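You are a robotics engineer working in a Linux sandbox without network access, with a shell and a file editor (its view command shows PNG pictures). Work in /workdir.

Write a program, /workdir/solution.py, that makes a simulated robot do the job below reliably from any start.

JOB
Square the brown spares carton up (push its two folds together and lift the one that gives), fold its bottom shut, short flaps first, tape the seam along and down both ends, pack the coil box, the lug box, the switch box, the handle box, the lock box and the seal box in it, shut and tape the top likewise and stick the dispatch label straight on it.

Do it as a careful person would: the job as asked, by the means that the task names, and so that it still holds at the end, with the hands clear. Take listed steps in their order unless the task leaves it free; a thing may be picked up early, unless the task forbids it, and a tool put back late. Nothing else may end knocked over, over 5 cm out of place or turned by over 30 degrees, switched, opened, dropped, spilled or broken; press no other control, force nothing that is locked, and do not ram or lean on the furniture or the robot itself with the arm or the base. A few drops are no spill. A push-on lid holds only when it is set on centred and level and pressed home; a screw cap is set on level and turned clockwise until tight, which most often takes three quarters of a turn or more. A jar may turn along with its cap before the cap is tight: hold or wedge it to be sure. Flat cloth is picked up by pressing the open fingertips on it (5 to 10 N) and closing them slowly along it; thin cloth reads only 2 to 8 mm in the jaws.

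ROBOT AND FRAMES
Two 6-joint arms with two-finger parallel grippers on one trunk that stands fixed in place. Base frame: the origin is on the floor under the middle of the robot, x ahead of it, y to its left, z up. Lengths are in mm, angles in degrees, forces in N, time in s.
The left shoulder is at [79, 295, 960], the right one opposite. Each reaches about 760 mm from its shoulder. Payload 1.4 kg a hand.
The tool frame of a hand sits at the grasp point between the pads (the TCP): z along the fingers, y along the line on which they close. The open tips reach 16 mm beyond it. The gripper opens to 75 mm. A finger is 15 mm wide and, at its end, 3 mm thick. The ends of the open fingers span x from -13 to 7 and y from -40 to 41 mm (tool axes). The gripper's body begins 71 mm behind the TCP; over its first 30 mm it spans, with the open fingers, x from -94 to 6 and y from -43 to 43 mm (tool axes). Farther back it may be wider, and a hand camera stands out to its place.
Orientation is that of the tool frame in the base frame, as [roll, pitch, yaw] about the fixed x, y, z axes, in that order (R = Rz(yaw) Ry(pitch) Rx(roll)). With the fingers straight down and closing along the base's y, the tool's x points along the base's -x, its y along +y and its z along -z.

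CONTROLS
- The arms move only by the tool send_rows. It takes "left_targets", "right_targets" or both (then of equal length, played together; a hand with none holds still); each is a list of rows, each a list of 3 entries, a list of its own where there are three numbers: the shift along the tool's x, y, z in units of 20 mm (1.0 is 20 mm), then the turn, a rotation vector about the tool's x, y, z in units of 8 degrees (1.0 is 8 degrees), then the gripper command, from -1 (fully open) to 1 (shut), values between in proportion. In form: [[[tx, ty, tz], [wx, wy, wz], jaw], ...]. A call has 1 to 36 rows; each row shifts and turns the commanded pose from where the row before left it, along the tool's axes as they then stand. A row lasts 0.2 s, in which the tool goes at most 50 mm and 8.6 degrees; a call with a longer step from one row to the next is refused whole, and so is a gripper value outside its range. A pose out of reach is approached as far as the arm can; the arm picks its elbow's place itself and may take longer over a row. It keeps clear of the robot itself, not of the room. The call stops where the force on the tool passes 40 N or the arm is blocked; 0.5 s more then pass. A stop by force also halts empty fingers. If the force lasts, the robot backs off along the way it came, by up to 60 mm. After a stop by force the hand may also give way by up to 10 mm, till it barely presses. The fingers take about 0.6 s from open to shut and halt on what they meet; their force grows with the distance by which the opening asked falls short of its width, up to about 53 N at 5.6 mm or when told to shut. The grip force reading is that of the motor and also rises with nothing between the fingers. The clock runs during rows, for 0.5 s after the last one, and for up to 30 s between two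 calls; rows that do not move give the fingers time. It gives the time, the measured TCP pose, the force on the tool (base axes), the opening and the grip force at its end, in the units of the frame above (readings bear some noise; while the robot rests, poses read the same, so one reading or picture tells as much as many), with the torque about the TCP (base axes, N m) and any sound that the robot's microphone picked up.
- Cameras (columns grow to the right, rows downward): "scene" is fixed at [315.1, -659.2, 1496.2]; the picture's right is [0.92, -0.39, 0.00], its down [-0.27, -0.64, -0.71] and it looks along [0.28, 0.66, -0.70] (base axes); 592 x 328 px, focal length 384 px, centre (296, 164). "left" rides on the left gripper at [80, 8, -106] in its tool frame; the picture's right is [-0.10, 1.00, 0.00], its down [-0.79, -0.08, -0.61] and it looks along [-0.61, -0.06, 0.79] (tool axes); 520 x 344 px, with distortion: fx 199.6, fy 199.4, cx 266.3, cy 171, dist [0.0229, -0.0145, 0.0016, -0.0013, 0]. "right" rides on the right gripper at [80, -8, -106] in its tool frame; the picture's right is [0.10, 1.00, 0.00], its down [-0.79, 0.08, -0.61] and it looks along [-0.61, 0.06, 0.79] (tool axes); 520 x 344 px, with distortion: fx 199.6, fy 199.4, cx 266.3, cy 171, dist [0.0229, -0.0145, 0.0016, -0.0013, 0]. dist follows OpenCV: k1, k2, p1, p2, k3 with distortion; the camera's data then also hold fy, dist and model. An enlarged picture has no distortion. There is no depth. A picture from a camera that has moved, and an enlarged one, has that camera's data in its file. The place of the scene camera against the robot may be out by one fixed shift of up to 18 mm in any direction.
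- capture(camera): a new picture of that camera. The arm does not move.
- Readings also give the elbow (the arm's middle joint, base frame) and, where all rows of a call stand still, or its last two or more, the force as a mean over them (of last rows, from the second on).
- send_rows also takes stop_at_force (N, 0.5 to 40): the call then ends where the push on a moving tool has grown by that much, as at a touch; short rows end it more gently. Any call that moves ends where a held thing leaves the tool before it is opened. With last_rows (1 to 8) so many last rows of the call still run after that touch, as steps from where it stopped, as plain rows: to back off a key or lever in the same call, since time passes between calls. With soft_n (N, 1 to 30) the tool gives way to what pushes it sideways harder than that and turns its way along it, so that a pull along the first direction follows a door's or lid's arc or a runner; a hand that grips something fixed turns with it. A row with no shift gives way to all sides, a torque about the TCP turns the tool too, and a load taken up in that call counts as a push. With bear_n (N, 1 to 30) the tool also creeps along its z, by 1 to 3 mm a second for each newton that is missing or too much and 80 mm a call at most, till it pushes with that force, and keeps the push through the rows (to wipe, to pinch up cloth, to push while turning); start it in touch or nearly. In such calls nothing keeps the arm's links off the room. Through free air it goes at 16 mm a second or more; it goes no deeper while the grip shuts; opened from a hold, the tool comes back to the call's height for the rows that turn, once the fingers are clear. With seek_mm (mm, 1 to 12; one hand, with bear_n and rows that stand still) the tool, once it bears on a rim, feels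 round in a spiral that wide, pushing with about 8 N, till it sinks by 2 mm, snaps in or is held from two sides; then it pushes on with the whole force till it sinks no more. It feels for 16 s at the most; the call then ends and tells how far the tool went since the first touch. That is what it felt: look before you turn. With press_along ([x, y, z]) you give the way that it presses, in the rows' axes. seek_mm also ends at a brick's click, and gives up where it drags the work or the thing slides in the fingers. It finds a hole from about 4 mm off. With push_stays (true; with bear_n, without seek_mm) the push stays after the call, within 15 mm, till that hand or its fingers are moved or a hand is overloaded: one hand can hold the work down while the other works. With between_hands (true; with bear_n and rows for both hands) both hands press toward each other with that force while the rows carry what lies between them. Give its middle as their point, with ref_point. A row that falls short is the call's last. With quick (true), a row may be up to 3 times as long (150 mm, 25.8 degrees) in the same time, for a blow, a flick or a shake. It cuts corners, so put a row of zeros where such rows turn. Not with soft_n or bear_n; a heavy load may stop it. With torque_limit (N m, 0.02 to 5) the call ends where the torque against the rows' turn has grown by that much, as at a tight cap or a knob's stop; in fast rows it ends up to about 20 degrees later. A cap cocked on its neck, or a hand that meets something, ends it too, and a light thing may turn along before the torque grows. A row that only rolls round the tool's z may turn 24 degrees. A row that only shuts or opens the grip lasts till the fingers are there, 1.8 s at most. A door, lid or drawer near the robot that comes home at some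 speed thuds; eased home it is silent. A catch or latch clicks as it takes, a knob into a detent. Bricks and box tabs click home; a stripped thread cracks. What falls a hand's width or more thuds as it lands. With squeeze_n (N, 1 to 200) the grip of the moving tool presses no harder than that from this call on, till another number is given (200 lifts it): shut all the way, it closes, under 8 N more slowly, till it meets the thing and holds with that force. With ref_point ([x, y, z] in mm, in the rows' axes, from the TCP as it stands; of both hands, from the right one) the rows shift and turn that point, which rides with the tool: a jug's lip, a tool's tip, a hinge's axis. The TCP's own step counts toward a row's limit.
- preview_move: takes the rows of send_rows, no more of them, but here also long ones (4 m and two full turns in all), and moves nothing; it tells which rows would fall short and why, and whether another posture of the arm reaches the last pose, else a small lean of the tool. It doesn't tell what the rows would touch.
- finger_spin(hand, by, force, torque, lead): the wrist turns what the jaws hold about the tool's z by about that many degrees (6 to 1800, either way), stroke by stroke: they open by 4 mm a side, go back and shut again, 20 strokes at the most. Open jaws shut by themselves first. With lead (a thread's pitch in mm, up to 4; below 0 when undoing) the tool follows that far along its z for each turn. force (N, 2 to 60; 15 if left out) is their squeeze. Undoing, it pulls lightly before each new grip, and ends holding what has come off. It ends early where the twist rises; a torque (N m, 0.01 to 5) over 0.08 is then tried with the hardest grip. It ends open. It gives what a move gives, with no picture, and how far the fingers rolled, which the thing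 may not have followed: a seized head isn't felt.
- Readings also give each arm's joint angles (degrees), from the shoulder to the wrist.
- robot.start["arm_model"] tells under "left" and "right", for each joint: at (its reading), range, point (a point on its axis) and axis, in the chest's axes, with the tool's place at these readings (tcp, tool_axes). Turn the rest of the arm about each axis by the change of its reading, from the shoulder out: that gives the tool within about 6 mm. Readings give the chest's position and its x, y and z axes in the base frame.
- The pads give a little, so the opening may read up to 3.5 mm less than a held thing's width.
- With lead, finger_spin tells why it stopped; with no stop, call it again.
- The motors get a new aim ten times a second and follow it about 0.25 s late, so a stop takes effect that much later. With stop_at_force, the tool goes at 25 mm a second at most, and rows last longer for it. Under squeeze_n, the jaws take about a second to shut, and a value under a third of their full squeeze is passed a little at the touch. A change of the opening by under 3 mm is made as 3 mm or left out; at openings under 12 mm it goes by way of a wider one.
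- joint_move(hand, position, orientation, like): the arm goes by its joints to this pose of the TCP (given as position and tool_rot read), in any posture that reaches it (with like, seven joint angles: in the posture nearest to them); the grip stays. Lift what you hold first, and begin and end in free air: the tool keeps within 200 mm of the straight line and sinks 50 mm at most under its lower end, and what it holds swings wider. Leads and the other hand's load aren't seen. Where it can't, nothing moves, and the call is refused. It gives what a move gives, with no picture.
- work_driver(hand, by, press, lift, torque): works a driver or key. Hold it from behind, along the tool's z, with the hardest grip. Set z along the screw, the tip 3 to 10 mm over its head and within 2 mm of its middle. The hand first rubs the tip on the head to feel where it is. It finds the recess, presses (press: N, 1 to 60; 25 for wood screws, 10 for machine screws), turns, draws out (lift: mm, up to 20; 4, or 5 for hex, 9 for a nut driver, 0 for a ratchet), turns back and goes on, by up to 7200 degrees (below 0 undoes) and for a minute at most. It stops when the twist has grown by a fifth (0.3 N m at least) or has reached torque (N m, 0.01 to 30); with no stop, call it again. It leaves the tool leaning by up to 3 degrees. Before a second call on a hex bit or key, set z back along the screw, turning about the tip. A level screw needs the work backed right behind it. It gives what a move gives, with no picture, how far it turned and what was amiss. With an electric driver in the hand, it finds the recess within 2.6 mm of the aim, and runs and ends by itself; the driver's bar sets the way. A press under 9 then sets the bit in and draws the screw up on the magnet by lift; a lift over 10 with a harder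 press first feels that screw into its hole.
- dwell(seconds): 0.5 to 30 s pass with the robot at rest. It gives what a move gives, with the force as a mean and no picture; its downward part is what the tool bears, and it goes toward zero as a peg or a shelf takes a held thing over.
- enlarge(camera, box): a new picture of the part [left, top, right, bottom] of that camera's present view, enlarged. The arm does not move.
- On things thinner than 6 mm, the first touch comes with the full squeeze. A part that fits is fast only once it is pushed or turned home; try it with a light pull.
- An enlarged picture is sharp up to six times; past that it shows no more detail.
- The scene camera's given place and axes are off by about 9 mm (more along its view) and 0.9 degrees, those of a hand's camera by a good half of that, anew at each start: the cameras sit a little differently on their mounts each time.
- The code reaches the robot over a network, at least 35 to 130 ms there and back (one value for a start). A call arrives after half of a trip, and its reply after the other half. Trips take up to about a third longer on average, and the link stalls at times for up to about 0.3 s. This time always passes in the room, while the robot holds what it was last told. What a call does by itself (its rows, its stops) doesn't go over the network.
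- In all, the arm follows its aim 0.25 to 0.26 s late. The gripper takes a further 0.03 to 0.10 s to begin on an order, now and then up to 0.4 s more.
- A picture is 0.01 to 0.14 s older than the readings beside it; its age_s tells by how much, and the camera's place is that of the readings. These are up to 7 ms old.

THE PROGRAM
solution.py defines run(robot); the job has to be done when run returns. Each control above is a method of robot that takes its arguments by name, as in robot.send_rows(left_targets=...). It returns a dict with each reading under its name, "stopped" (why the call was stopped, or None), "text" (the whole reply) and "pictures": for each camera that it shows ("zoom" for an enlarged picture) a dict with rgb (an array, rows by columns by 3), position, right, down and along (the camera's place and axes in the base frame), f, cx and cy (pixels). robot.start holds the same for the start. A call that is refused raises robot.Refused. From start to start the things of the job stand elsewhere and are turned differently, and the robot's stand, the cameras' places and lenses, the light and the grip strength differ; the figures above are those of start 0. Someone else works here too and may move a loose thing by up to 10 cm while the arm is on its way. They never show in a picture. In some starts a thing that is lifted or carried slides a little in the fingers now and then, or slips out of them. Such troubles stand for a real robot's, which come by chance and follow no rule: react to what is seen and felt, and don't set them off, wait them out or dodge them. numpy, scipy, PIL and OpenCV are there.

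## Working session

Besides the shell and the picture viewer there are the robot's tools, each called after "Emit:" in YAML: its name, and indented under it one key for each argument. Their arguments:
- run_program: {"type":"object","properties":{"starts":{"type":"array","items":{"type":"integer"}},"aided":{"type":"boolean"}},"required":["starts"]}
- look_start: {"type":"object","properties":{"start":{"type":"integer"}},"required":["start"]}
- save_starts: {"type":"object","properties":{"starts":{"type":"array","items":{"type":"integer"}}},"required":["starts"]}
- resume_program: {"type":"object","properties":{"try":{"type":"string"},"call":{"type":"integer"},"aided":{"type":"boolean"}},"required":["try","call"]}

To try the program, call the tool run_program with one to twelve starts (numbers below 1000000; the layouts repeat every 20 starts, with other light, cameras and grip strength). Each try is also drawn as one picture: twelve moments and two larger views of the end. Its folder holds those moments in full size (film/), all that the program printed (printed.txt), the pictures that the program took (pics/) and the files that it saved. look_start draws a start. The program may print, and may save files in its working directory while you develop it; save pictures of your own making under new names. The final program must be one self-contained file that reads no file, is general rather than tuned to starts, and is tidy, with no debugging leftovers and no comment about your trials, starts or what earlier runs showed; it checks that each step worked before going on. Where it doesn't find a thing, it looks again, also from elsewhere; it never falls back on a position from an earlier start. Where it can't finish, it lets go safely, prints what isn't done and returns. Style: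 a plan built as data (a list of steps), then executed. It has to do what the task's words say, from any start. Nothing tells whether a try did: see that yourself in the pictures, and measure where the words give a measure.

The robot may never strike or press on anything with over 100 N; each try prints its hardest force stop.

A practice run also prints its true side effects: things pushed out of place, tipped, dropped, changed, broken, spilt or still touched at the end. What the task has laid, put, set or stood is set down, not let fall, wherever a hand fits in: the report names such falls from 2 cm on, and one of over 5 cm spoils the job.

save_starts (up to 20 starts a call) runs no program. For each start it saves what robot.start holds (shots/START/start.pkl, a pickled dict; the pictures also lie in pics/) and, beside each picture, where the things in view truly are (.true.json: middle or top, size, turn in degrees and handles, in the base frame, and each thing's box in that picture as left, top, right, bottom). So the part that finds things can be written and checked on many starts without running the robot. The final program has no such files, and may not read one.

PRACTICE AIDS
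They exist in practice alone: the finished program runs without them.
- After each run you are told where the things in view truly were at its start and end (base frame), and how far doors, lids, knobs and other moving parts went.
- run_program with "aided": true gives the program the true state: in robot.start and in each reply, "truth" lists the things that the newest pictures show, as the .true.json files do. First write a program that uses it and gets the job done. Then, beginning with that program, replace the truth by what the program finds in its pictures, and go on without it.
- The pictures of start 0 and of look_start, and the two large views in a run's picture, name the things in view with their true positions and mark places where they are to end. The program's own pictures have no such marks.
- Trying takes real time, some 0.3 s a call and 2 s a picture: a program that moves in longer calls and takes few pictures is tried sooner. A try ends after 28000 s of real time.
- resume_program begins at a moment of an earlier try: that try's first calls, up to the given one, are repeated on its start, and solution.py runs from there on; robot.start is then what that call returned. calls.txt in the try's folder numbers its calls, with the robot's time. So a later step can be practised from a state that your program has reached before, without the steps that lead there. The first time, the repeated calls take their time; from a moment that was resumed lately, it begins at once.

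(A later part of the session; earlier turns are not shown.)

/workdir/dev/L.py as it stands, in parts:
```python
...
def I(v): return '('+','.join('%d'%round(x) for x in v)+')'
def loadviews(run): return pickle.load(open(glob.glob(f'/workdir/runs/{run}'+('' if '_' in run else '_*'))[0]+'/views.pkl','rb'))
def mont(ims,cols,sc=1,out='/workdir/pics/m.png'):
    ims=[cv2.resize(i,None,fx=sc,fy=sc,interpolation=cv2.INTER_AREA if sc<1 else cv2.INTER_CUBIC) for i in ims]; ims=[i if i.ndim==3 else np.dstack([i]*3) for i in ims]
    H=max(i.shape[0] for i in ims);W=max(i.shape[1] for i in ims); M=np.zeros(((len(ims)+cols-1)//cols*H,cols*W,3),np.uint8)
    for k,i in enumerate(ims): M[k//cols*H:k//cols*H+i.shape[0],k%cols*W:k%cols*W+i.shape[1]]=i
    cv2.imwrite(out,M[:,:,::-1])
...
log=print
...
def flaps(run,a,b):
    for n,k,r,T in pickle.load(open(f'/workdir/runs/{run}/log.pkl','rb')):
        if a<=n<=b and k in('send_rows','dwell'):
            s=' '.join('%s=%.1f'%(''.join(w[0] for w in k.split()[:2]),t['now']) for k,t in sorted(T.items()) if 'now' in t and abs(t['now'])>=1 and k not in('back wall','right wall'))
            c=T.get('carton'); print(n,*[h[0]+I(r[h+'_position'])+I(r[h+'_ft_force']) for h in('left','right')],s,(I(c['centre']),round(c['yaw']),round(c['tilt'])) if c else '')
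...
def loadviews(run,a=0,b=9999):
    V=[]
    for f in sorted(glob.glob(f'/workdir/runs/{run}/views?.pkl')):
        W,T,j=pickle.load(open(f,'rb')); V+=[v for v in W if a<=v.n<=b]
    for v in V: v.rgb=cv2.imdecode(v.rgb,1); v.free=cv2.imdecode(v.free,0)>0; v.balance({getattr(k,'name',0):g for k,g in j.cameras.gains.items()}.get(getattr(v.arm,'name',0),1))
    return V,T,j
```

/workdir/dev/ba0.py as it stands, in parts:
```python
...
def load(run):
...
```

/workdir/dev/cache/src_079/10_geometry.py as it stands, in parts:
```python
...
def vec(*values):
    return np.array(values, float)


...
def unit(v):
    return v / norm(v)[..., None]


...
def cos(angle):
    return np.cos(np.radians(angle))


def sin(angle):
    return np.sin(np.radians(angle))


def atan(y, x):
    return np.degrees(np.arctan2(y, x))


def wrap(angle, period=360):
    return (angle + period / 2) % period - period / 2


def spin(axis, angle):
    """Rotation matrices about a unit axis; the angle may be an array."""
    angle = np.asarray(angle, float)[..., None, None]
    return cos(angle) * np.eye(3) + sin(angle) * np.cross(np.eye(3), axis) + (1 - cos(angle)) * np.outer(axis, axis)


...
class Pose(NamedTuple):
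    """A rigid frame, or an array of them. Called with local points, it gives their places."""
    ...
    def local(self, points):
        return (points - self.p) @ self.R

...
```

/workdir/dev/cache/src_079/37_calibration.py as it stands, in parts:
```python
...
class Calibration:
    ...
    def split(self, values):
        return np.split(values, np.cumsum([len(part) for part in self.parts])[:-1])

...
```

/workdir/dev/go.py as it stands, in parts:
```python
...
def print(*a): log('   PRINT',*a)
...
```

```bash
cd /workdir/dev; dmesg 2>/dev/null | tail -5; uptime; ./sm 079
```

```text
 23:12:12 up  2:44,  0 users,  load average: 0.03, 0.21, 3.09
# 079_start32
== 2 slide the flat carton into reach  #44
   seen (458,-219,-84) corner 2 lying (0,0,0,0) | true  c(450,-143,742) -84 0
   NOT OK
== 2 slide the flat carton into reach AGAIN 1 #59
# 079_start34
== 1 make room  #38
  !! 94 169.7 {'stopped': 'stopped in row 4 (left hand): the held thing left the tool; the commanded pose is now the measured one'}
   EXC act Trouble('stopped in row 4 (left hand): the held thing left the tool; the commanded pose is now the measured one') #96 ['make_room', 'move_box', 'set_box_down', 'put_box', 'begin',
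   seen (463,-336,-60) corner 2 lying (0,0,0,0) | true lw=2 c(421,-274,742) -61 0
   NOT OK
== 1 make room AGAIN 1 #103
   seen (463,-336,-60) corner 2 lying (0,0,0,0) | true lw=2 c(421,-274,742) -61 0
   NOT OK
== 1 make room AGAIN 2 #149
  !! 164 265.8 {'stopped': 'stopped in row 1 (left hand): the held thing left the tool; the commanded pose is now the measured one'}
   EXC act Trouble('stopped in row 1 (left hand): the held thing left the tool; the commanded pose is now the measured one') #166 ['make_room', 'move_box', 'set_box_down', 'put_box', 'begin'
== 2 slide the flat carton into reach  #172
   seen (403,-251,-81) corner 2 lying (0,0,0,0) | true lw=2 c(386,-180,742) -81 0
   NOT OK
== 2 slide the flat carton into reach AGAIN 1 #185
# 079_start40
== 0 find everything  #0
   hands off #38 l(285,213,1078) e(-3,-4,-1) F(0,0,-1) g0 r(278,-227,1072) e(-10,-10,-8) F(0,0,-1) g0 lw=2 c(493,-65,742) -75 0
== 30 tape the right half of the top  #789
   EXC act Trouble('something holds a hand back') #800 ['tape', 'track']
   seen (424,-139,-35) corner 91  (55,90,55,90) | true bt=53 ft=53 lt=87 lw=89 rt=89 c(477,-70,792) -35 90
   NOT OK
== 30 tape the right half of the top AGAIN 1 #805
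   EXC act Trouble('something holds a hand back') #815 ['tape', 'track']
   seen (424,-139,-35) corner 91  (55,90,55,90) | true bt=53 ft=53 lt=87 lw=89 rt=89 c(477,-70,792) -35 90
   NOT OK
== 30 tape the right half of the top AGAIN 2 #820
== 32 tape the right end of the top  #874
   EXC act Trouble('something holds a hand back') #887 ['tape', 'track']
== 38 rub it down  #998
FINISHED real 6367 s
# 079_start47
   EXC done Trouble('stopped in row 1 (right hand): the held thing left the tool; the commanded pose is now the measured one') #327 ['taped', 'see_carton', 'rest', 'swing', 'swing', 'send']
== 14 tape the left end of the bottom AGAIN 1 #327
   EXC act Trouble('the tape gun has been moved') #339 ['tape', 'fetch_gun', 'shift_gun', 'pick_gun']
   gun off (13,14,40) 61.375 68.0
== 15 lay the tape gun down  #349
   EXC act Trouble('the tape gun has been moved') #360 ['lay_gun_down', 'shift_gun', 'pick_gun']
   seen (422,-139,-35) corner 89  (90,90,90,90) | true bb=90 fb=90 ft=1 lb=90 lw=87 rb=90 c(373,-206,866) -34 90
   NOT OK
== 15 lay the tape gun down AGAIN 1 #370
   EXC act Trouble('the tape gun has been moved') #382 ['lay_gun_down', 'shift_gun', 'pick_gun']
   seen (422,-139,-35) corner 89  (90,90,90,90) | true bb=90 fb=90 ft=1 lb=90 lw=87 rb=90 c(373,-206,866) -34 90
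   NOT OK
== 15 lay the tape gun down AGAIN 2 #392
   EXC act Trouble('the tape gun has been moved') #404 ['lay_gun_down', 'shift_gun', 'pick_gun']
   seen (422,-139,-35) corner 89  (90,90,90,90) | true bb=90 fb=90 ft=1 lb=90 lw=87 rb=90 c(373,-206,866) -34 90
   NOT OK
== 15 lay the tape gun down AGAIN 3 #414
   EXC act Trouble('the tape gun has been moved') #426 ['lay_gun_down', 'shift_gun', 'pick_gun']
   seen (422,-139,-35) corner 89  (90,90,90,90) | true bb=90 fb=90 ft=1 lb=90 lw=87 rb=90 c(373,-206,866) -34 90
   NOT OK
== 15 lay the tape gun down AGAIN 4 #436
   seen (422,-139,-35) corner 89  (90,90,90,90) | true bb=90 fb=90 ft=1 lb=90 lw=87 rb=90 c(373,-206,866) -34 90
   NOT OK
== 15 lay the tape gun down AGAIN 5 #472
   EXC act Trouble('the jaws missed the tape gun') #490 ['lay_gun_down', 'shift_gun', 'pick_gun']
# 079_start49
== 15 lay the tape gun down  #371
   gun off (-5,5,0) 21.5 20.0
# 079_start50
   seen (421,-144,-34) corner 92  (54,88,54,88) | true bb=53 fb=53 lb=94 lw=87 c(394,-211,866) -34 90
   NOT OK
== 10 fetch the tape gun AGAIN 1 #291
  !! 311 615.7 {'stopped': 'stopped in row 6 (right hand): the held thing left the tool; the commanded pose is now the measured one'}
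   EXC act Trouble('stopped in row 6 (right hand): the held thing left the tool; the commanded pose is now the measured one') #313 ['fetch_gun', 'pick_gun', 'move', 'send']
   seen (421,-144,-34) corner 92  (54,88,54,88) | true bb=53 fb=53 lb=94 lw=87 c(394,-211,866) -34 90
   NOT OK
== 10 fetch the tape gun AGAIN 2 #314
== 30 tape the right half of the top  #917
   EXC act Trouble('something holds a hand back') #927 ['tape', 'track']
   seen (420,-142,-34) corner 93  (55,90,55,90) | true bb=90 bt=53 ft=53 lt=88 lw=87 rt=88 c(478,-79,792) -34 90
   NOT OK
== 30 tape the right half of the top AGAIN 1 #932
   EXC act Trouble('something holds a hand back') #945 ['tape', 'track']
   seen (422,-143,-34) corner 93  (55,90,55,90) | true bb=90 bt=53 ft=53 lt=88 lw=87 rt=88 c(478,-79,792) -34 90
   NOT OK
== 30 tape the right half of the top AGAIN 2 #950
   EXC act Trouble('something holds a hand back') #963 ['tape', 'track']
   seen (420,-142,-34) corner 93  (55,90,55,90) | true bb=90 bt=53 ft=53 lt=88 lw=87 rt=88 c(478,-79,792) -34 90
   NOT OK
== 30 tape the right half of the top AGAIN 3 #968
   EXC act Trouble('something holds a hand back') #980 ['tape', 'track']
   seen (420,-142,-34) corner 93  (55,90,55,90) | true bb=90 bt=53 ft=53 lt=88 lw=87 rt=88 c(478,-79,792) -34 90
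   NOT OK
FAILED
# 079_start51
== 2 slide the flat carton into reach  #83
   seen (418,-233,-100) corner 2 lying (0,0,0,0) | true rw=2 c(440,-160,742) -100 0
   NOT OK
== 2 slide the flat carton into reach AGAIN 1 #98
   seen (395,-235,-97) corner 2 lying (0,0,0,0) | true rw=2 c(413,-163,742) -97 0
   NOT OK
== 2 slide the flat carton into reach AGAIN 2 #110
== 38 rub it down  #1001
FINISHED real 6441 s
# 079_start53
== 2 slide the flat carton into reach  #81
   seen (394,-216,-95) corner 2 lying (0,0,0,0) | true lw=2 c(407,-140,742) -95 0
   NOT OK
== 2 slide the flat carton into reach AGAIN 1 #94
== 19 pack the coil box  #409
  !! 426 814.1 {'stopped': 'stopped in row 5 (left hand): the held thing left the tool; the commanded pose is now the measured one'}
   EXC act Trouble('stopped in row 5 (left hand): the held thing left the tool; the commanded pose is now the measured one') #428 ['pack', 'move_box', 'set_box_down', 'put_box', 'begin', 'sw
   seen (396,-144,-89) corner 89  (0,0,0,0) | true ft=1 lw=87 c(478,-141,792) -89 90
   NOT OK
== 19 pack the coil box AGAIN 1 #446
# 079_start56
== 1 make room  #38
  !! 88 161.6 {'stopped': 'stopped in row 4 (right hand): the held thing left the tool; the commanded pose is now the measured one'}
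   EXC act Trouble('stopped in row 4 (right hand): the held thing left the tool; the commanded pose is now the measured one') #90 ['make_room', 'move_box', 'pick_box', 'move', 'send']
   seen (478,-236,-76) corner 2 lying (0,0,0,0) | true lw=2 c(464,-155,742) -75 0
   NOT OK
== 1 make room AGAIN 1 #96
# 079_start57
== 2 slide the flat carton into reach  #103
   seen (410,-234,-80) corner 2 lying (0,0,0,0) | true lw=2 c(392,-162,742) -80 0
   NOT OK
== 2 slide the flat carton into reach AGAIN 1 #116
   seen (401,-234,-82) corner 2 lying (0,0,0,0) | true lw=2 c(386,-160,742) -82 0
   NOT OK
== 2 slide the flat carton into reach AGAIN 2 #130
```

```bash
cd /workdir/dev; cat src/20_arm.py
```

```text
# -------------------------------------------------------------------------------------------------------- arms

JOINT_LOW = vec(-148, -88, 20, -88, -88, -118)
JOINT_HIGH = vec(148, 118, 175, 88, 88, 118)
JOINT_AXES = (Z, Y, Y, Y, -X, Z)
JOINT_SHIFTS = (ZERO, 20 * X, 264 * Z, vec(-60, 0, 245), 74 * Z, ZERO)
STRAIGHT = atan(60, 245)    # the elbow's angle at full stretch
JOINT_GIVE = np.degrees(1 / vec(80, 80, 80, 10, 10, 10))    # degrees that a joint yields for each N m
FLEX = 0.055    # how far the links bend besides, as a share of that
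LINK_WEIGHTS = ((1, 132 * Z, 14.4), (2, vec(-30, 0, 122), 9.6), (3, 59 * Z, 4.6), (5, 67 * Z, 9.8))
WRIST_TO_TCP = vec(44, 0, 166.3)
TIP = vec(-3, 0, 16)    # the middle of the fingers' ends, in the tool frame
OPEN = 75.0

# Balls (x, y, z, radius) that cover the links, the gripper's body with its camera, and one finger.
LINK_BALLS = {0: [(0, 0, 30, 55)], 1: [(0, 0, 90, 38), (0, 0, 170, 38), (0, 0, 264, 55)],
              2: [(-55, 0, 20, 46), (-60, 0, 90, 35), (-60, 0, 140, 34), (-60, 0, 190, 35), (-60, 0, 245, 45)],
              3: [(0, 0, 74, 36), (-52, 0, 74, 29), (-82, 0, 74, 29), (-38, 0, 34, 32)]}
HAND_BALLS = [(-44, 0, -125, 33), (-78, 0, -116, 18), (8, 0, -120, 10), (32, 0, -117, 10), (56, 0, -115, 11),
              (83, 0, -112, 22)] + [(x, y, -86, 19) for x in (-10, -44, -78) for y in (-27, 0, 27)]
FINGER_BALLS = [(2, 1, 11, 5), (-9, 1, 11, 5), (-2, 2, -4, 8), (-15, 2, -8, 8), (-3, 1, -26, 9), (-25, 1, -27, 9),
                (-3, 2, -48, 10), (-40, 2, -44, 10), (-5, 6, -64, 12), (-60, 4, -57, 11), (-82, 6, -65, 12)]
FINGER_ENDS, LINKS = 12, 13    # so many of an arm's first balls cover the ends of its fingers, and of its last its links


def placed(frame, balls):
    """Local balls as they lie in a frame, or in each of an array of frames."""
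    balls = np.asarray(balls, float)
    centres = frame.p[..., None, :] + balls[:, :3] @ np.swapaxes(frame.R, -1, -2)
    return np.concatenate([centres, np.broadcast_to(balls[:, 3:], centres.shape[:-1] + (1,))], axis=-1)


class Aim(NamedTuple):
    """Where a tool is truly to be, and the force and torque that it is to exert there."""
    pose: Pose
    force: np.ndarray = ZERO
    torque: np.ndarray = ZERO

    @staticmethod
    def at(point, R, force=ZERO, part=TIP):
        """The aim that brings a part of the tool, by default its tip, to a point and pushes with it."""
        lever = R @ part
        return Aim(Pose(point - lever, R), force, np.cross(lever, force) / 1000)

    @staticmethod
    def against(point, R, direction, force=0.0, drag=ZERO):
        """The aim that touches a point with the edge of the tip that leads in a direction, and pushes that way."""
        return Aim.at(point, R, force * direction + drag, TIP + vec(9, 3, 0) * np.clip(direction @ R / 0.15, -1, 1))

    def relaxed(self):
        return Aim(self.pose)

    def shifted(self, shift):
        return self._replace(pose=self.pose.shifted(shift))

    def towards(self, other, share):
        return Aim(self.pose.towards(other.pose, share), self.force + (other.force - self.force) * share,
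                   self.torque + (other.torque - self.torque) * share)


class Load(NamedTuple):
    """What a hand carries: balls that cover it, its weight and its centre of mass, in the tool frame."""
    balls: tuple = ()
    weight: float = 0.0
    centre: np.ndarray = ZERO
    box: object = None


class Arm:
    """Kinematics and state of one arm. Joint angles are the links' true ones unless they are called `motor`."""

    def __init__(self, name):
        self.name = name
        self.side = 1 if name == 'left' else -1
        self.base = vec(60, 300 * self.side, 960)
        self.offset = np.zeros(6)    # true less motor angles, found by the calibration
        self.flex = FLEX
        self.shift = ZERO            # true less given place of the base
        self.mount = Pose()          # the camera in the tool frame
        self.trim = np.zeros(6)      # added to the command to make up for friction
        self.load = Load()
        self.gap = OPEN
        self.aim = self.command = self.reading = None

    def frames(self, q):
        frame, frames = Pose(self.base + self.shift), []
        for joint in range(6):
            frame = frame @ Pose(JOINT_SHIFTS[joint], spin(JOINT_AXES[joint], q[..., joint]))
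            frames.append(frame)
        return frames

    def tool(self, q):
        return self.frames(q)[-1] @ Pose(WRIST_TO_TCP)

    def solve(self, pose):
        """Joint angles for a pose; out of reach, the elbow comes out beyond its range."""
        wrist = pose(-WRIST_TO_TCP) - self.base - self.shift
        yaw = atan(wrist[..., 1], wrist[..., 0])
        ahead, across = np.moveaxis(spin(Z, yaw)[..., :2], -1, 0)
        x, z = pose.R[..., 0], pose.R[..., 2]
        pitch = wrap(atan(dot(z, ahead), z[..., 2]) - 150) + 150
        out, up = dot(wrist, ahead) - 20 - 74 * sin(pitch), wrist[..., 2] - 74 * cos(pitch)
        fore = norm(JOINT_SHIFTS[3])
        bend = np.degrees(np.arccos(np.clip((out ** 2 + up ** 2 - 264 ** 2 - fore ** 2) / (2 * 264 * fore), -1, 1)))
        shoulder = atan(out, up) - atan(fore * sin(bend), 264 + fore * cos(bend))
        elbow = bend + STRAIGHT
        level = ahead * cos(pitch)[..., None] - Z * sin(pitch)[..., None]
        return np.stack([yaw, shoulder, elbow, pitch - shoulder - elbow,
                         np.degrees(np.arcsin(np.clip(dot(z, across), -1, 1))),
                         atan(dot(x, np.cross(z, level)), dot(x, level))], axis=-1)

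    @staticmethod
    def margin(q):
        """How far the joints are from the ends of their ranges; a nearly straight elbow counts by the reach left."""
        reach_left = 516 * (cos(3.1) - cos((q[..., 2] - STRAIGHT) / 2))
        return np.minimum(np.minimum(q - JOINT_LOW, JOINT_HIGH - q).min(axis=-1), 1.5 + 0.6 * reach_left)

    def shifted_in_reach(self, aim, shift):
        trials = (aim.shifted(share * shift) for share in (1, 0.6, 0.3))
        return next((trial for trial in trials if self.margin(self.solve(trial.pose)) > -2), aim)

    def balls(self, q, gap=None, load=None):
        """Balls that cover the arm, its hand and its load."""
        gap = self.gap if gap is None else gap
        frames = self.frames(q)
        hand = [(x, side * (y + gap / 2), z, r) for x, y, z, r in FINGER_BALLS for side in (-1, 1)]
        hand += HAND_BALLS + list((load or self.load).balls)
        links = [placed(frames[link], balls) for link, balls in LINK_BALLS.items()]
        return np.concatenate([placed(frames[-1] @ Pose(WRIST_TO_TCP), hand)] + links, axis=-2)

    @staticmethod
    def elbow_room(balls):
        """How far the hand and its load are from the same arm's shoulder and upper arm."""
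        return separation(balls[..., :-LINKS, :], balls[..., -LINKS:4 - LINKS, :])

    def efforts(self, q, force=ZERO, torque=ZERO):
        """The joint torques that bear the arm itself, and those that bear its load and exert a wrench."""
        frames = self.frames(q)
        tool = frames[-1] @ Pose(WRIST_TO_TCP)
        axes = np.array([frame.R @ axis for frame, axis in zip(frames, JOINT_AXES)])
        origins = np.array([frame.p for frame in frames])

        def torques(point, push):
            return dot(axes, np.cross(point - origins, push)) / 1000

        own = sum(torques(frames[link](centre), weight * Z) * (np.arange(6) <= link)
                  for link, centre, weight in LINK_WEIGHTS)
        return own, torques(tool.p, force) + axes @ torque + torques(tool(self.load.centre), self.load.weight * Z)

    def true_joints(self, motor, force=ZERO, torque=ZERO):
        return motor + self.offset - self.flex * JOINT_GIVE * sum(self.efforts(motor, force, torque))

    def command_for(self, aim):
        """The pose to command so that the soft joints come to rest at an aim."""
        q = self.solve(aim.pose)
        own, extra = self.efforts(q, aim.force, aim.torque)
        motor = q - self.offset + JOINT_GIVE * (self.flex * (own + extra) + extra) + self.trim
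        if self.margin(q) < -6:
            raise Trouble(f'a place is out of reach of the {self.name} hand')
        return self.tool(np.clip(motor, JOINT_LOW, JOINT_HIGH)).shifted(-self.shift)

    @property
    def motor(self):
        return self.solve(self.reading.shifted(self.shift))

    @property
    def q(self):
        return self.true_joints(self.motor, self.aim.force, self.aim.torque)

    @property
    def pose(self):
        return self.tool(self.q)

    def is_at(self, aim):
        return (self.aim.pose.distance(aim.pose) < 1).all()


# ------------------------------------------------------------------------------------------------------ motion

ROW_LIMIT = vec(48, 8.3)    # length and angle of one row
ROWS_PER_CALL = 36


class Rig:
    """Moves the two arms."""

    def __init__(self, robot):
        self.robot = robot
        self.left, self.right = self.arms = Arm('left'), Arm('right')
        self.reply = None
        self.sounds = []
        self.note(robot.start)
        for arm in self.arms:
            self.resume(arm)

    def note(self, reply):
        self.reply = reply
        if reply.get('heard'):
            self.sounds.append(str(reply['heard']))
        for arm in self.arms:
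            turn = Rotation.from_euler('xyz', reply[f'{arm.name}_tool_rot'], degrees=True)
            arm.reading = Pose(vec(*reply[f'{arm.name}_position']), turn.as_matrix())

    @staticmethod
    def resume(arm):
        """Take up from where the arm is."""
        arm.command, arm.trim = arm.reading, np.zeros(6)
        arm.aim = Aim(arm.tool(np.clip(arm.true_joints(arm.motor), JOINT_LOW, JOINT_HIGH)))

    def reset(self, arm):
        """Relax an arm where it is. Rows go from the robot's last command, which is not known after a fault."""
        self.resume(arm)
        pose = arm.command_for(arm.aim)
        turn = Rotation.from_matrix(pose.R).as_euler('xyz', degrees=True)
        with suppress(self.robot.Refused):
            self.note(self.robot.joint_move(hand=arm.name, position=pose.p.tolist(), orientation=turn.tolist(),
                                            like=self.reply[f'{arm.name}_joint angles']))
            arm.command = arm.reading if self.reply['stopped'] else pose

    def opening(self, arm):
        return self.reply[f'{arm.name}_finger_gap']

    def send(self, commands, **options):
        """Play equally long lists of commanded poses, one list for each arm that moves."""
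        for first in range(0, max(map(len, commands.values())), ROWS_PER_CALL):
            targets = {}
            for arm, poses in commands.items():
                rows = targets[f'{arm.name}_targets'] = []
                for pose in poses[first:first + ROWS_PER_CALL]:
                    step, arm.command = arm.command.inverse() @ pose, pose
                    rows.append([(step.p / 20).tolist(), (to_rotvec(step.R) / 8).tolist(), 1 - 2 * arm.gap / OPEN])
            self.note(self.robot.send_rows(**targets, **options))
            fault = self.reply['stopped'] or next((key for key in self.reply if 'out of reach' in key), None)
            if fault:
                for arm in self.arms:
                    self.reset(arm)
                raise Trouble(fault)

    def move(self, paths, speed=30, **options):
        """Take each arm straight through its list of aims, in step with the other, at `speed` mm a row."""
        pace = vec(speed, min(speed / 3, 8))
        commands = {arm: [arm.command] for arm in paths}
        stations = {arm: [arm.aim] + list(path) for arm, path in paths.items()}
        for leg in range(max(map(len, paths.values()))):
            ends = {arm: (aims[min(leg, len(aims) - 1)], aims[min(leg + 1, len(aims) - 1)])
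                    for arm, aims in stations.items()}
            rows = max(max(arm.command_for(a).distance(arm.command_for(b)) / pace) for arm, (a, b) in ends.items())
            for share in np.linspace(0, 1, int(rows) + 2)[1:]:
                poses = {arm: arm.command_for(a.towards(b, share)) for arm, (a, b) in ends.items()}
                self.append_rows(commands, poses)
        for arm, aims in stations.items():
            arm.aim = aims[-1]
        self.send({arm: poses[1:] for arm, poses in commands.items()}, **options)

    @staticmethod
    def append_rows(commands, poses):
        """Extend the commands to the given poses in as many rows as the row limit calls for."""
        rows = int(max((commands[arm][-1].distance(pose) / ROW_LIMIT).max() for arm, pose in poses.items())) + 1
        for arm, pose in poses.items():
            last = commands[arm][-1]
            commands[arm] += [last.towards(pose, row / rows) for row in range(1, rows + 1)]

    def track(self, paths, speed, part=TIP, normal=ZERO, squeezing=False):
        """Move in contact, making up at each aim for the last one's error; gives the shifts that this took.

        What the arms yield along the normal of a surface, or to a thing squeezed between them, is left as it is.
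        """
        shifts = np.zeros((len(paths), 3))
        for aims in zip(*paths.values()):
            self.move({arm: [arm.shifted_in_reach(aim, shift)] for arm, aim, shift in zip(paths, aims, shifts)}, speed)
            wanted = np.array([aim.pose(part) for aim in aims])
            errors = wanted - [arm.pose(part) for arm in paths]
            if norm(errors).max() > 45:
                raise Trouble('something holds a hand back')
            normal = unit(wanted[0] - wanted[1]) if squeezing else normal
            yielded = (errors - squeezing * errors.mean(axis=0)) @ normal
            shifts = np.clip(shifts + 0.7 * (errors - np.outer(yielded, normal)), -20, 20)
        return shifts

    def settle(self, *arms):
        """In free air, make up for what friction has left between the hands and their aims."""
        for _ in range(3):
            off = [arm for arm in arms if (arm.pose.distance(arm.aim.pose) > (1.5, 1.0)).any()]
            if not off:
                return
            for arm in off:
                arm.trim = np.clip(arm.trim + 0.8 * (arm.solve(arm.aim.pose) - arm.q), -2, 2)
            self.move({arm: [arm.aim] for arm in off})

    def grip(self, arm, gap, squeeze=200):
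        """Open or shut the jaws; gives the opening that they reach."""
        arm.gap = float(gap)
        self.send({arm: [arm.command] * 3}, squeeze_n=squeeze)
        return self.opening(arm)

    def wait(self, seconds):
        self.note(self.robot.dwell(seconds=seconds))

    def other(self, arm):
        return self.right if arm is self.left else self.left

    def route(self, arm, goal, blocks):
        """Joint angles that lead to a goal clear of the blocks and of the other arm."""
        start, other = arm.solve(arm.aim.pose), self.other(arm).balls(self.other(arm).q)

        def room(q):
            balls = arm.balls(q)
            outreach = dot(arm.frames(q)[-1].p - arm.base, spin(Z, q[..., 0])[..., 0]) - 20
            return np.min([clearance(balls, blocks), separation(balls, other) - 25, arm.elbow_room(balls), outreach], axis=0)

        def sampled(corners):
            return np.concatenate([np.linspace(a, b, int(abs(b - a).max() / 3) + 2)[1:]
                                   for a, b in zip(corners, corners[1:])])

        def raised(q, share):
            return q + share * (vec(q[0], -25, 95, 60, 0, q[5]) - q)

        shares = sorted(itertools.product((0, 0.2, 0.45, 0.7, 1), repeat=2), key=sum)
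        detours = [[raised(start, a), raised(goal, b)] for a, b in shares]
        scatter = np.random.default_rng(0).normal(0, 25, (60, 6))
        detours += [[np.clip(raised((start + goal) / 2, 0.5) + d, JOINT_LOW + 5, JOINT_HIGH - 5)] for d in scatter]
        at_start, at_goal = room(start), room(goal)
        for wanted in (30, 12, 3):
            for detour in detours:
                path = sampled([start, *detour, goal])
                near_ends = np.minimum(at_start + 0.5 * abs(path - start).max(axis=1),
                                       at_goal + 0.5 * abs(path - goal).max(axis=1))
                if (room(path) >= np.minimum(wanted, near_ends - 4)).all():
                    return path
        raise Trouble(f'no free way for the {arm.name} arm')

    def swing(self, arm, goal, blocks, speed=45):
        """Go through free air to some joint angles."""
        if arm.margin(goal) < -1:
            raise Trouble(f'a place is out of reach of the {arm.name} hand')
        if abs(goal - arm.solve(arm.aim.pose)).max() < 0.1:
            return
        arm.trim = np.zeros(6)
        commands = {arm: [arm.command]}
        poses = [arm.command_for(Aim(arm.tool(q))) for q in self.route(arm, goal, blocks)]
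        for pose, following in zip(poses, poses[1:]):
            if (commands[arm][-1].distance(following) > ROW_LIMIT * speed / 48).any():
                self.append_rows(commands, {arm: pose})
        self.append_rows(commands, {arm: poses[-1]})
        arm.aim = Aim(arm.tool(goal))
        self.send({arm: commands[arm][1:] + poses[-1:]})
```

```bash
cd /workdir/dev; cat > y_.py <<'E'
exec(open('L.py').read())
flaps('079_start50',917,929); print(); flaps('079_start40',820,836); print(); flaps('079_start40',880,890)
E
python3 y_.py; grep -n -A3 "== 30" ../runs/079_start51/log.txt | cut -c1-200
```

```text
917 l(305,203,1087)(1,0,0) r(383,-532,1052)(0,-1,-4) bt=53.2 ft=53.2 lt=88.8 lw=87.5 rt=88.8 ('(478,-79,792)', -34, 90)
918 l(372,-120,950)(-1,0,0) r(383,-532,1052)(0,0,-3) bb=90.0 bt=53.2 ft=53.2 lt=88.8 lw=87.5 rt=88.8 ('(478,-79,792)', -34, 90)
919 l(373,-121,949)(0,0,-1) r(383,-532,1052)(0,0,-3) bb=90.0 bt=53.2 ft=53.2 lt=88.8 lw=87.5 rt=88.8 ('(478,-79,792)', -34, 90)
920 l(366,-116,868)(-1,3,20) r(383,-532,1052)(1,-1,-4) bb=90.0 bt=90.3 ft=87.6 lt=90.0 lw=87.5 rt=90.0 ('(478,-79,792)', -34, 90)
921 l(366,-116,868)(-2,2,20) r(571,-239,1078)(-2,0,-4) bb=90.0 bt=90.3 ft=87.6 lt=90.0 lw=87.5 rt=90.0 ('(478,-79,792)', -34, 90)
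922 l(366,-116,868)(-2,2,18) r(574,-240,1079)(-1,1,-5) bb=90.0 bt=90.3 ft=87.6 lt=90.0 lw=87.5 rt=90.0 ('(478,-79,792)', -34, 90)
925 l(366,-116,868)(0,2,20) r(587,-244,1033)(0,0,-4) bb=90.0 bt=90.3 ft=88.0 lt=90.1 lw=87.5 rt=90.0 ('(478,-79,792)', -34, 90)
926 l(366,-116,868)(0,1,19) r(587,-244,1033)(-1,0,-4) bb=90.0 bt=90.3 ft=88.0 lt=90.1 lw=87.5 rt=90.0 ('(478,-79,792)', -34, 90)
927 l(366,-116,868)(-1,2,21) r(579,-231,1026)(4,-2,-4) bb=90.0 bt=90.3 ft=88.0 lt=90.1 lw=87.5 rt=90.0 ('(478,-79,792)', -34, 90)
928 l(366,-116,868)(0,2,20) r(384,-528,1052)(0,-1,-3) bb=90.0 bt=90.3 ft=88.0 lt=90.1 lw=87.5 rt=90.0 ('(478,-79,792)', -34, 90)
929 l(352,-107,931)(0,0,-1) r(384,-529,1052)(0,-1,-4) bb=90.0 bt=53.3 ft=53.2 lt=88.8 lw=87.5 rt=88.8 ('(478,-79,792)', -34, 90)

821 l(370,-95,938)(-1,0,-1) r(390,-523,1054)(0,0,-4) bt=53.3 ft=53.2 lt=87.9 lw=89.0 rt=89.8 ('(477,-70,792)', -35, 90)
822 l(374,-98,940)(-1,2,-1) r(390,-523,1054)(1,-2,-3) bt=53.3 ft=53.2 lt=87.9 lw=89.0 rt=89.8 ('(477,-70,792)', -35, 90)
823 l(376,-97,941)(-2,2,-1) r(390,-523,1054)(0,0,-4) bt=53.3 ft=53.2 lt=87.9 lw=89.0 rt=89.8 ('(477,-70,792)', -35, 90)
824 l(375,-98,940)(0,1,0) r(390,-523,1054)(1,-1,-4) bt=53.3 ft=53.2 lt=87.9 lw=89.0 rt=89.8 ('(477,-70,792)', -35, 90)
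825 l(368,-87,859)(-2,3,21) r(390,-523,1054)(1,0,-3) bt=90.3 ft=88.0 lt=90.0 lw=89.0 rt=90.0 ('(477,-70,792)', -35, 90)
826 l(368,-87,859)(-1,3,20) r(565,-228,1077)(-1,-1,-4) bt=90.3 ft=88.1 lt=90.0 lw=89.0 rt=90.0 ('(477,-70,792)', -35, 90)
827 l(368,-87,859)(-2,2,20) r(565,-227,1078)(-1,0,-4) bt=90.3 ft=88.1 lt=90.0 lw=89.0 rt=90.0 ('(477,-70,792)', -35, 90)
830 l(367,-85,857)(-1,2,21) r(568,-229,1051)(0,1,2) bt=90.3 ft=90.3 rt=90.1 ('(477,-70,792)', -35, 90)
831 l(367,-86,858)(0,3,21) r(567,-229,1051)(0,0,3) bt=90.3 ft=90.3 rt=90.1 ('(477,-70,792)', -35, 90)
832 l(367,-86,858)(0,3,21) r(558,-221,1054)(2,-1,4) bt=90.3 ft=90.3 rt=90.1 ('(477,-70,792)', -35, 90)
833 l(367,-86,858)(0,4,20) r(536,-205,1055)(2,-1,4) bt=90.3 ft=90.3 rt=90.1 ('(477,-70,792)', -35, 90)
834 l(367,-86,858)(0,3,20) r(516,-192,1055)(0,-1,4) bt=90.3 ft=90.3 rt=90.1 ('(477,-70,792)', -35, 90)
835 l(367,-86,858)(0,4,20) r(498,-181,1056)(3,-1,4) bt=90.3 ft=90.3 rt=90.1 ('(477,-70,792)', -35, 90)
836 l(367,-86,858)(-1,4,21) r(486,-172,1056)(0,-1,3) bt=90.3 ft=90.3 rt=90.1 ('(476,-70,792)', -35, 90)

882 l(374,-95,860)(-3,4,19) r(610,-258,963)(2,-2,-5) bt=90.3 ft=90.3 rt=90.0 ('(476,-70,792)', -35, 90)
883 l(374,-95,860)(-4,3,19) r(610,-258,963)(5,-2,-3) bt=90.3 ft=90.3 rt=90.0 ('(476,-70,792)', -35, 90)
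884 l(374,-95,860)(-3,3,20) r(613,-257,972)(6,-4,-5) bt=90.3 ft=90.3 rt=90.0 ('(476,-70,792)', -35, 90)
885 l(374,-95,860)(-4,4,19) r(614,-255,998)(4,-3,-5) bt=90.3 ft=90.3 rt=90.0 ('(476,-70,792)', -35, 90)
886 l(374,-95,860)(-3,3,19) r(615,-255,1009)(5,-3,-4) bt=90.3 ft=90.3 rt=90.0 ('(476,-70,792)', -35, 90)
887 l(374,-95,860)(-4,2,18) r(587,-232,1021)(0,0,-4) bt=90.3 ft=90.3 rt=90.1 ('(476,-70,792)', -35, 90)
888 l(374,-95,860)(-3,4,19) r(394,-525,1051)(0,-1,-4) bt=90.3 ft=90.3 rt=90.1 ('(476,-70,792)', -35, 90)
889 l(360,-84,921)(0,0,0) r(394,-525,1051)(0,0,-4) bt=90.3 ft=90.3 rt=90.1 ('(476,-70,792)', -35, 90)
890 l(290,216,1080)(1,0,-1) r(394,-525,1051)(0,0,-4) bt=90.3 ft=90.3 rt=90.1 ('(476,-70,792)', -35, 90)
129:== 30 tape the right half of the top  #821
130-  !! 842 1672.6 {'heard': 'snap'}
131-   tint 0 (44,44,42,41,40,39,39,40,40,36,36)
132-   tint 0 (77,76,79,78,75,78,80,76,81,82,49)
```

```bash
cd /workdir/dev; cat src/25_things.py; cat >> L.py <<'E'
def roller(run,a,b):
    "true roller axis in the true carton's frame"
    C=None
    for n,k,r,T in pickle.load(open(f'/workdir/runs/{run}/log.pkl','rb')):
        if 'inside' in T: C=T['inside']
        if a<=n<=b and 'blue tape gun' in T: print(n,k,T['blue tape gun'],C)
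E
cat > y_.py <<'E'
exec(open('L.py').read())
roller('079_start50',922,925)
E
python3 y_.py
```

```text
# ------------------------------------------------------------------------------------------------------ things

LENGTH, WIDTH, BOARD, FLAP, SLOT = 220.0, 150.0, 3.5, 76.0, 2.5    # the carton; length and width are inner ones
LONG_HINGE, SHORT_HINGE = 50.5, 47.0                              # from the carton's middle to the flaps' creases
WALLS = ('front', 'right', 'back', 'left')
BOXES = {'coil': ('yellow', (52, 70, 38)), 'lug': ('green', (46, 66, 34)), 'switch': ('blue', (40, 58, 30)),
         'handle': ('red', (36, 74, 28)), 'lock': ('orange', (42, 50, 26)), 'seal': ('purple', (34, 48, 24))}
LABEL_SIZE = vec(76, 114, 1)
FEEDER_SIZE = vec(120, 118, 75)
ROLL_RADIUS, ROLLER_RADIUS, TAPE_WIDTH = 53.0, 12.0, 48.0
ROLLER = vec(104, -60, 0)    # in the tape gun's frame, whose origin is the middle of the roll


@dataclass(frozen=True)
class Thing:
    """Something that stands on the table."""
    x: float = 0.0
    y: float = 0.0
    yaw: float = 0.0

    @property
    def foot(self):
        return Pose(vec(self.x, self.y, TABLE), spin(Z, self.yaw))

    def blocks(self):
        raise NotImplementedError

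    def solids(self):
        """Convex sets of points that together give its silhouette."""
        return [block.corners() for block in self.blocks()]

    def room(self, blocks):
        """How far it is from some blocks."""
        shares = np.stack(grid(*[np.linspace(-1, 1, 7)] * 3), axis=-1)
        points = np.concatenate([own.pose(own.half * shares) for own in self.blocks()])
        return min(block.distance(points).min() for block in blocks)

    def moved_to(self, x, y, yaw):
        return replace(self, x=x, y=y, yaw=yaw)

    def towards(self, other, share):
        x, y, _ = self.foot.towards(other.foot, share).p
        return self.moved_to(x, y, self.yaw + share * wrap(other.yaw - self.yaw))

    def is_near(self, other, length, angle):
        return bool((self.foot.distance(other.foot) < (length, angle)).all())


@dataclass(frozen=True)
class Cuboid(Thing):
    size: tuple = ()
    raised: float = 0.0

    @property
    def middle(self):
        return self.foot.shifted((self.raised + self.size[2] / 2) * Z)

    def blocks(self):
        return [Block(self.middle, vec(*self.size) / 2)]

    def overlap(self, other):
        """The share of its ground plan that lies in another's."""
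        shares = np.linspace(-0.45, 0.45, 10)
        points = other.foot.local(self.foot(np.stack(grid(shares, shares, [0]), axis=-1) * self.size))
        return (abs(points) <= vec(*other.size) / 2).all(axis=1).mean()


@dataclass(frozen=True)
class Card(Thing):
    """The instruction card, by the middle of its lower edge."""

    def blocks(self):
        return [Block.between((0, -210, 0), (6, 210, 328), self.foot @ Pose(R=spin(Y, 36)))]


@dataclass(frozen=True)
class Gun(Thing):
    """The tape gun: x from the handle towards the roller. It belongs on its side, but may have rolled over in a fall."""
    roll: float = 0.0
    rise: float = 0.0    # how far something props its handle up

    @property
    def middle(self):
        turned = Pose(R=spin(Y, self.rise) @ spin(X, self.roll) @ spin(Z, np.interp(self.roll, (-180, -90, 0, 90, 180), (0, -20, 0, 6, 0))))
        points = np.concatenate([*self.outline(turned), turned(ROLLER - ROLLER_RADIUS * Y + np.outer((-29, 29), Z))])
        return self.foot @ turned.shifted(-points[:, 2].min() * Z)

    @property
    def on_edge(self):
        return bool(abs(sin(self.roll)) > 0.7)

    def is_near(self, other, length, angle):
        return self.roll == other.roll and super().is_near(other, length, angle)

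    @staticmethod
    def parts(frame):
        """The handle, the head and the roll."""
        spans = [((-191, -41, -14), (-63, -13, 14)), ((50, -72, -29), (116, -25, 29)),
                 ((-53, -34, -29), (53, 34, 29)), ((-34, -53, -29), (34, 53, 29))]
        return [Block.between(low, high, frame) for low, high in spans]

    @staticmethod
    def outline(frame):
        """The handle and the roll as solids."""
        turn, z = grid(np.arange(0, 360, 15), (-TAPE_WIDTH / 2, TAPE_WIDTH / 2))
        return [Gun.parts(frame)[0].corners(), frame(np.column_stack([ROLL_RADIUS * cos(turn), ROLL_RADIUS * sin(turn), z]))]

    def blocks(self):
        return self.parts(self.middle)

    def solids(self):
        middle = self.middle
        tape = [(x, y, z) for x, y in ((20, -49), (100, -72), (116, -62), (104, -48)) for z in (-24, 24)]
        return self.outline(middle) + [middle(tape)] * self.on_edge


@dataclass(frozen=True)
class Carton(Thing):
    """The carton, by its middle. Its x runs along the long walls and its z towards the end that is worked on.

    That end faces up, or the robot while the carton lies on its front wall. Its flaps' angles go by their
    walls' names, from 0 (in line with the wall) to 90 (shut); `lower` is the angle of the other end's flaps.
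    """
    corner: float = 2.0    # the angle between front and left wall
    lying: bool = True
    lower: float = 0.0
    front: float = 0.0
    right: float = 0.0
    back: float = 0.0
    left: float = 0.0

    @property
    def middle(self):
        if self.lying:
            return self.foot @ Pose((BOARD + WIDTH / 2 * sin(self.corner)) * Z, spin(X, 90))
        return self.foot.shifted((LONG_HINGE + max(FLAP * cos(self.lower), BOARD / 2)) * Z)

    @property
    def lid(self):
        """The middle of the outer face that the shut long flaps make."""
        return self.middle @ Pose((LONG_HINGE + BOARD / 2) * Z)

    @property
    def hull(self):
        slant = WIDTH / 2 * vec(abs(cos(self.corner)), sin(self.corner), 0)
        return Block(self.middle, slant + (LENGTH / 2 + 2 * BOARD, BOARD, LONG_HINGE + FLAP))

    def bent(self, corner):
        """The lying carton with its walls at another angle and its front wall where it was."""
        x, y, _ = self.foot(WIDTH / 2 * (cos(corner) - cos(self.corner)) * X)
        return replace(self, x=x, y=y, corner=corner)

    def tipped(self):
        """The carton after a quarter turn that takes its top away from the robot."""
        if self.lying:
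            return replace(self, lying=False)
        return replace(self, lying=True, lower=self.front, **dict.fromkeys(WALLS, self.lower))

    @property
    def is_rigid(self):
        return 90 in (self.lower, self.front)

    @property
    def centre_of_mass(self):
        blocks = self.blocks(Pose())
        return np.average([block.pose.p for block in blocks], axis=0, weights=[block.half.prod() for block in blocks])

    def wall(self, name):
        """A wall's frame in the carton's (y inward), half its length and half its height."""
        side = WIDTH * vec(cos(self.corner), sin(self.corner), 0)
        flip = spin(Z, 180 * (name in ('back', 'left')))
        if name in ('front', 'back'):
            return Pose(flip @ -side / 2, flip) @ Pose(-BOARD / 2 * Y), LENGTH / 2, LONG_HINGE
        return Pose(flip @ X * LENGTH / 2, flip @ spin(Z, self.corner)) @ Pose(-BOARD / 2 * Y), WIDTH / 2, SHORT_HINGE

    def flap(self, name, angle):
        """An upper flap's frame: on its crease, y inward and z along the flap."""
        frame, _, hinge = self.wall(name)
        return self.middle @ frame @ Pose(hinge * Z, spin(X, -angle))

    def blocks(self, middle=None):
        middle, blocks = middle or self.middle, []
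        for name in WALLS:
            frame, half, hinge = self.wall(name)
            frame = middle @ frame
            blocks.append(Block(frame, vec(half, BOARD / 2, hinge)))
            for height, angle in ((hinge, getattr(self, name)), (-hinge, 180 - self.lower)):
                flap = frame @ Pose(height * Z, spin(X, -angle)) @ Pose(FLAP / 2 * Z)
                blocks.append(Block(flap, vec(half - SLOT, BOARD / 2, FLAP / 2)))
        return blocks


def flat_outline():
    """The outer edges of a flat carton's upper face, anticlockwise, in the frame of its foot."""
    end, fold = (LENGTH + WIDTH) / 2, (WIDTH - LENGTH) / 2
    short, long = SHORT_HINGE + FLAP, LONG_HINGE + FLAP
    half = [((end, 0), (end, SHORT_HINGE)), ((end - SLOT, LONG_HINGE), (end - SLOT, long)),
            ((end - SLOT, long), (fold + SLOT, long)), ((fold - SLOT, short), (SLOT - end, short)),
            ((SLOT - end, short), (SLOT - end, LONG_HINGE)), ((-end, SHORT_HINGE), (-end, 0))]
    edges = np.concatenate([half, np.array(half)[:, ::-1] * (1, -1)])
    height = 2 * BOARD + (np.minimum(edges[..., :1], fold) + end) * sin(Carton.corner)
    return np.concatenate([edges, height], axis=-1)


922 send_rows {'name': 'blue tape gun', 'centre': [584.0, -250.0, 1013.0], 'size': [307.0, 125.0, 58.0], 'yaw': 142.0, 'tilt': 91, 'foot_top_z': [850.0, 1175.0], 'handles': [[583.0, -251.0, 1108.0]]} {'name': 'brown spares carton inside', 'top': [435.0, -142.0, 748.0], 'size': [208.0, 138.0], 'yaw': -34.0}
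923 enlarge {'name': 'blue tape gun', 'centre': [584.0, -250.0, 1013.0], 'size': [307.0, 125.0, 58.0], 'yaw': 142.0, 'tilt': 91, 'foot_top_z': [850.0, 1175.0], 'handles': [[583.0, -251.0, 1108.0]]} {'name': 'brown spares carton inside', 'top': [435.0, -142.0, 748.0], 'size': [208.0, 138.0], 'yaw': -34.0}
924 capture {'name': 'blue tape gun', 'centre': [584.0, -250.0, 1013.0], 'size': [307.0, 125.0, 58.0], 'yaw': 142.0, 'tilt': 91, 'foot_top_z': [850.0, 1175.0], 'handles': [[583.0, -251.0, 1108.0]]} {'name': 'brown spares carton inside', 'top': [435.0, -142.0, 748.0], 'size': [208.0, 138.0], 'yaw': -34.0}
925 send_rows {'name': 'blue tape gun', 'centre': [596.0, -259.0, 969.0], 'size': [307.0, 125.0, 58.0], 'yaw': 171.0, 'tilt': 87, 'foot_top_z': [808.0, 1131.0], 'handles': [[595.0, -252.0, 1064.0]]} {'name': 'brown spares carton inside', 'top': [435.0, -142.0, 748.0], 'size': [208.0, 138.0], 'yaw': -34.0}
```

```bash
cd /workdir/dev; python3 - <<'E'
s=open('L.py').read(); s=s[:s.index('def roller(')]
s+='''def roller(run):
    "true roller axis in the true carton's frame, by call"
    C=None; out={}
    for n,k,r,T in pickle.load(open(f'/workdir/runs/{run}/log.pkl','rb')):
        if 'carton' in T: C=T['carton']
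        if k=='send_rows' and 'blue tape gun' in T and C and T['blue tape gun'].get('handles'):
            g=T['blue tape gun']; yaw=-35+wrap(C['yaw']+35,180); R=spin(Z,yaw); c=vec(*C['centre']); c=c+76.75*R[:,1]*(1 if c[2]>830 else -1)
            F=Pose(c,R); m=F.local(vec(*g['centre'])); d=unit(F.local(vec(*g['handles'][0]))-m); a=atan(-17.5,-93.4)-atan(-50.5,141.5); u=unit(np.cross(Y,d))
            out[n]=(m+150.2*(cos(a)*d+sin(a)*u),r['right_ft_force'])
    return out
def steps(run):
    import re
    return [(int(a),b,int(c)) for a,b,c in re.findall(r'== (\\d+) (.*) #(\\d+)',open(f'/workdir/runs/{run}/log.txt').read())]
'''
open('L.py','w').write(s)
E
cat > y_.py <<'E'
exec(open('L.py').read())
for d in sorted(glob.glob('/workdir/runs/07*_start*/log.pkl')):
    run=d.split('/')[3]; S=steps(run); R=None
    for (k,name,a),(_,_,b) in zip(S,S[1:]+[(0,0,9999)]):
        if k in (11,30) and 'right half' in name:
            R=R or roller(run); P=[R[n][0] for n in range(a,b) if n in R and abs(R[n][0][1])<30 and R[n][0][2]<100]
            print(run[:3],run[9:],k,*[I(p) for p in P[-20:] if p[2]>80][-2:-1],*[I(p) for p in P if p[2]<=80][:2],'..',*[I(p) for p in P if p[2]<=80][-1:])
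E
python3 y_.py
```

```text
071 1 11 ..
071 1 11 ..
071 1 11 ..
071 10 11 (-1,7,91) (108,6,65) (108,6,65) .. (0,5,65)
071 2 11 (0,9,87) (107,8,65) (107,8,65) .. (0,7,65)
071 2 30 (-1,1,84) (107,1,64) (107,1,64) .. (2,2,65)
072 21 11 (-1,10,94) (105,10,65) (105,10,65) .. (-1,8,64)
072 23 11 (-5,9,93) (107,9,65) (107,9,65) .. (1,7,65)
072 24 11 (0,6,92) (103,5,65) (103,5,65) .. (-2,3,64)
072 25 11 (2,12,94) (110,9,64) (110,9,64) .. (2,8,65)
072 26 11 (0,10,90) (110,4,65) (110,4,65) .. (5,3,65)
072 26 30 (-3,4,87) (107,3,65) (107,3,65) .. (2,1,65)
072 26 30 (111,2,89) (127,-14,30) (127,-14,30) .. (128,-8,27)
072 26 30 (-2,5,86) (109,4,65) (109,4,65) .. (3,0,65)
072 26 30 (108,2,89) (129,-12,31) (129,-12,30) .. (127,-10,28)
072 29 11 (86,-1,65) (91,0,65) .. (-4,-6,65)
072 30 11 (1,8,95) (109,4,65) (109,4,65) .. (1,2,66)
072 35 11 (106,0,82) (127,-6,30) (127,-6,30) .. (127,-2,24)
072 35 11 (0,3,95) (105,3,65) (105,3,65) .. (-1,0,65)
075 32 11 (-3,11,95) (107,10,65) (107,10,65) .. (-2,8,65)
075 38 11 (-3,8,90) (104,6,66) (104,6,66) .. (0,3,65)
075 38 30 (102,-2,86) (126,-15,30) (126,-15,30) .. (126,-12,25)
075 38 30 (-5,2,84) (104,1,65) (104,1,65) .. (0,2,65)
075 40 11 (-1,9,92) (108,10,65) (108,10,65) .. (2,6,65)
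075 45 11 (-3,5,92) (104,2,65) (104,2,65) .. (-5,0,64)
075 45 30 (-4,4,87) (106,4,66) (106,4,66) .. (-3,2,65)
075 47 11 (-5,7,92) (103,6,65) (103,6,65) .. (-2,6,65)
079 40 11 (-4,2,90) (102,2,65) (102,2,65) .. (-2,2,65)
079 40 30 (104,3,91) (127,-14,33) (127,-14,33) .. (128,-10,31)
079 40 30 (103,0,89) (127,-16,33) (127,-16,33) .. (128,-11,30)
079 40 30 (0,1,86) (106,0,65) (106,0,65) .. (1,1,65)
079 50 11 (-3,9,94) (109,8,65) (109,8,65) .. (-2,4,65)
079 50 30 (106,-6,89) (129,-14,44) (129,-14,44) .. (130,-11,31)
079 50 30 (106,-2,89) (130,-15,38) (130,-15,38) .. (130,-14,32)
079 50 30 (109,0,92) (129,-10,35) (130,-11,33) .. (129,-12,30)
079 50 30 (103,-3,89) (128,-11,39) (128,-11,39) .. (129,-9,32)
079 51 11 (-5,7,94) (108,8,65) (108,8,65) .. (0,4,66)
079 51 30 (0,6,89) (112,1,65) (112,1,65) .. (5,3,65)
```

```bash
cd /workdir/dev; cat > y_.py <<'E'
exec(open('L.py').read())
ims=[]
for run,ks in (('079_start40',(12,15,34)),('079_start51',(12,34))):
    S=steps(run); V,T,j=loadviews(run)
    for k in ks:
        b=min(c for a,_,c in S if a==k); W=[v for v in V if v.n<=b][-3:]
        ims+=[cv2.resize(v.rgb,(440,300)) for v in W]
mont(ims,3,.8)
E
python3 y_.py
```

```text
(no output)
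```

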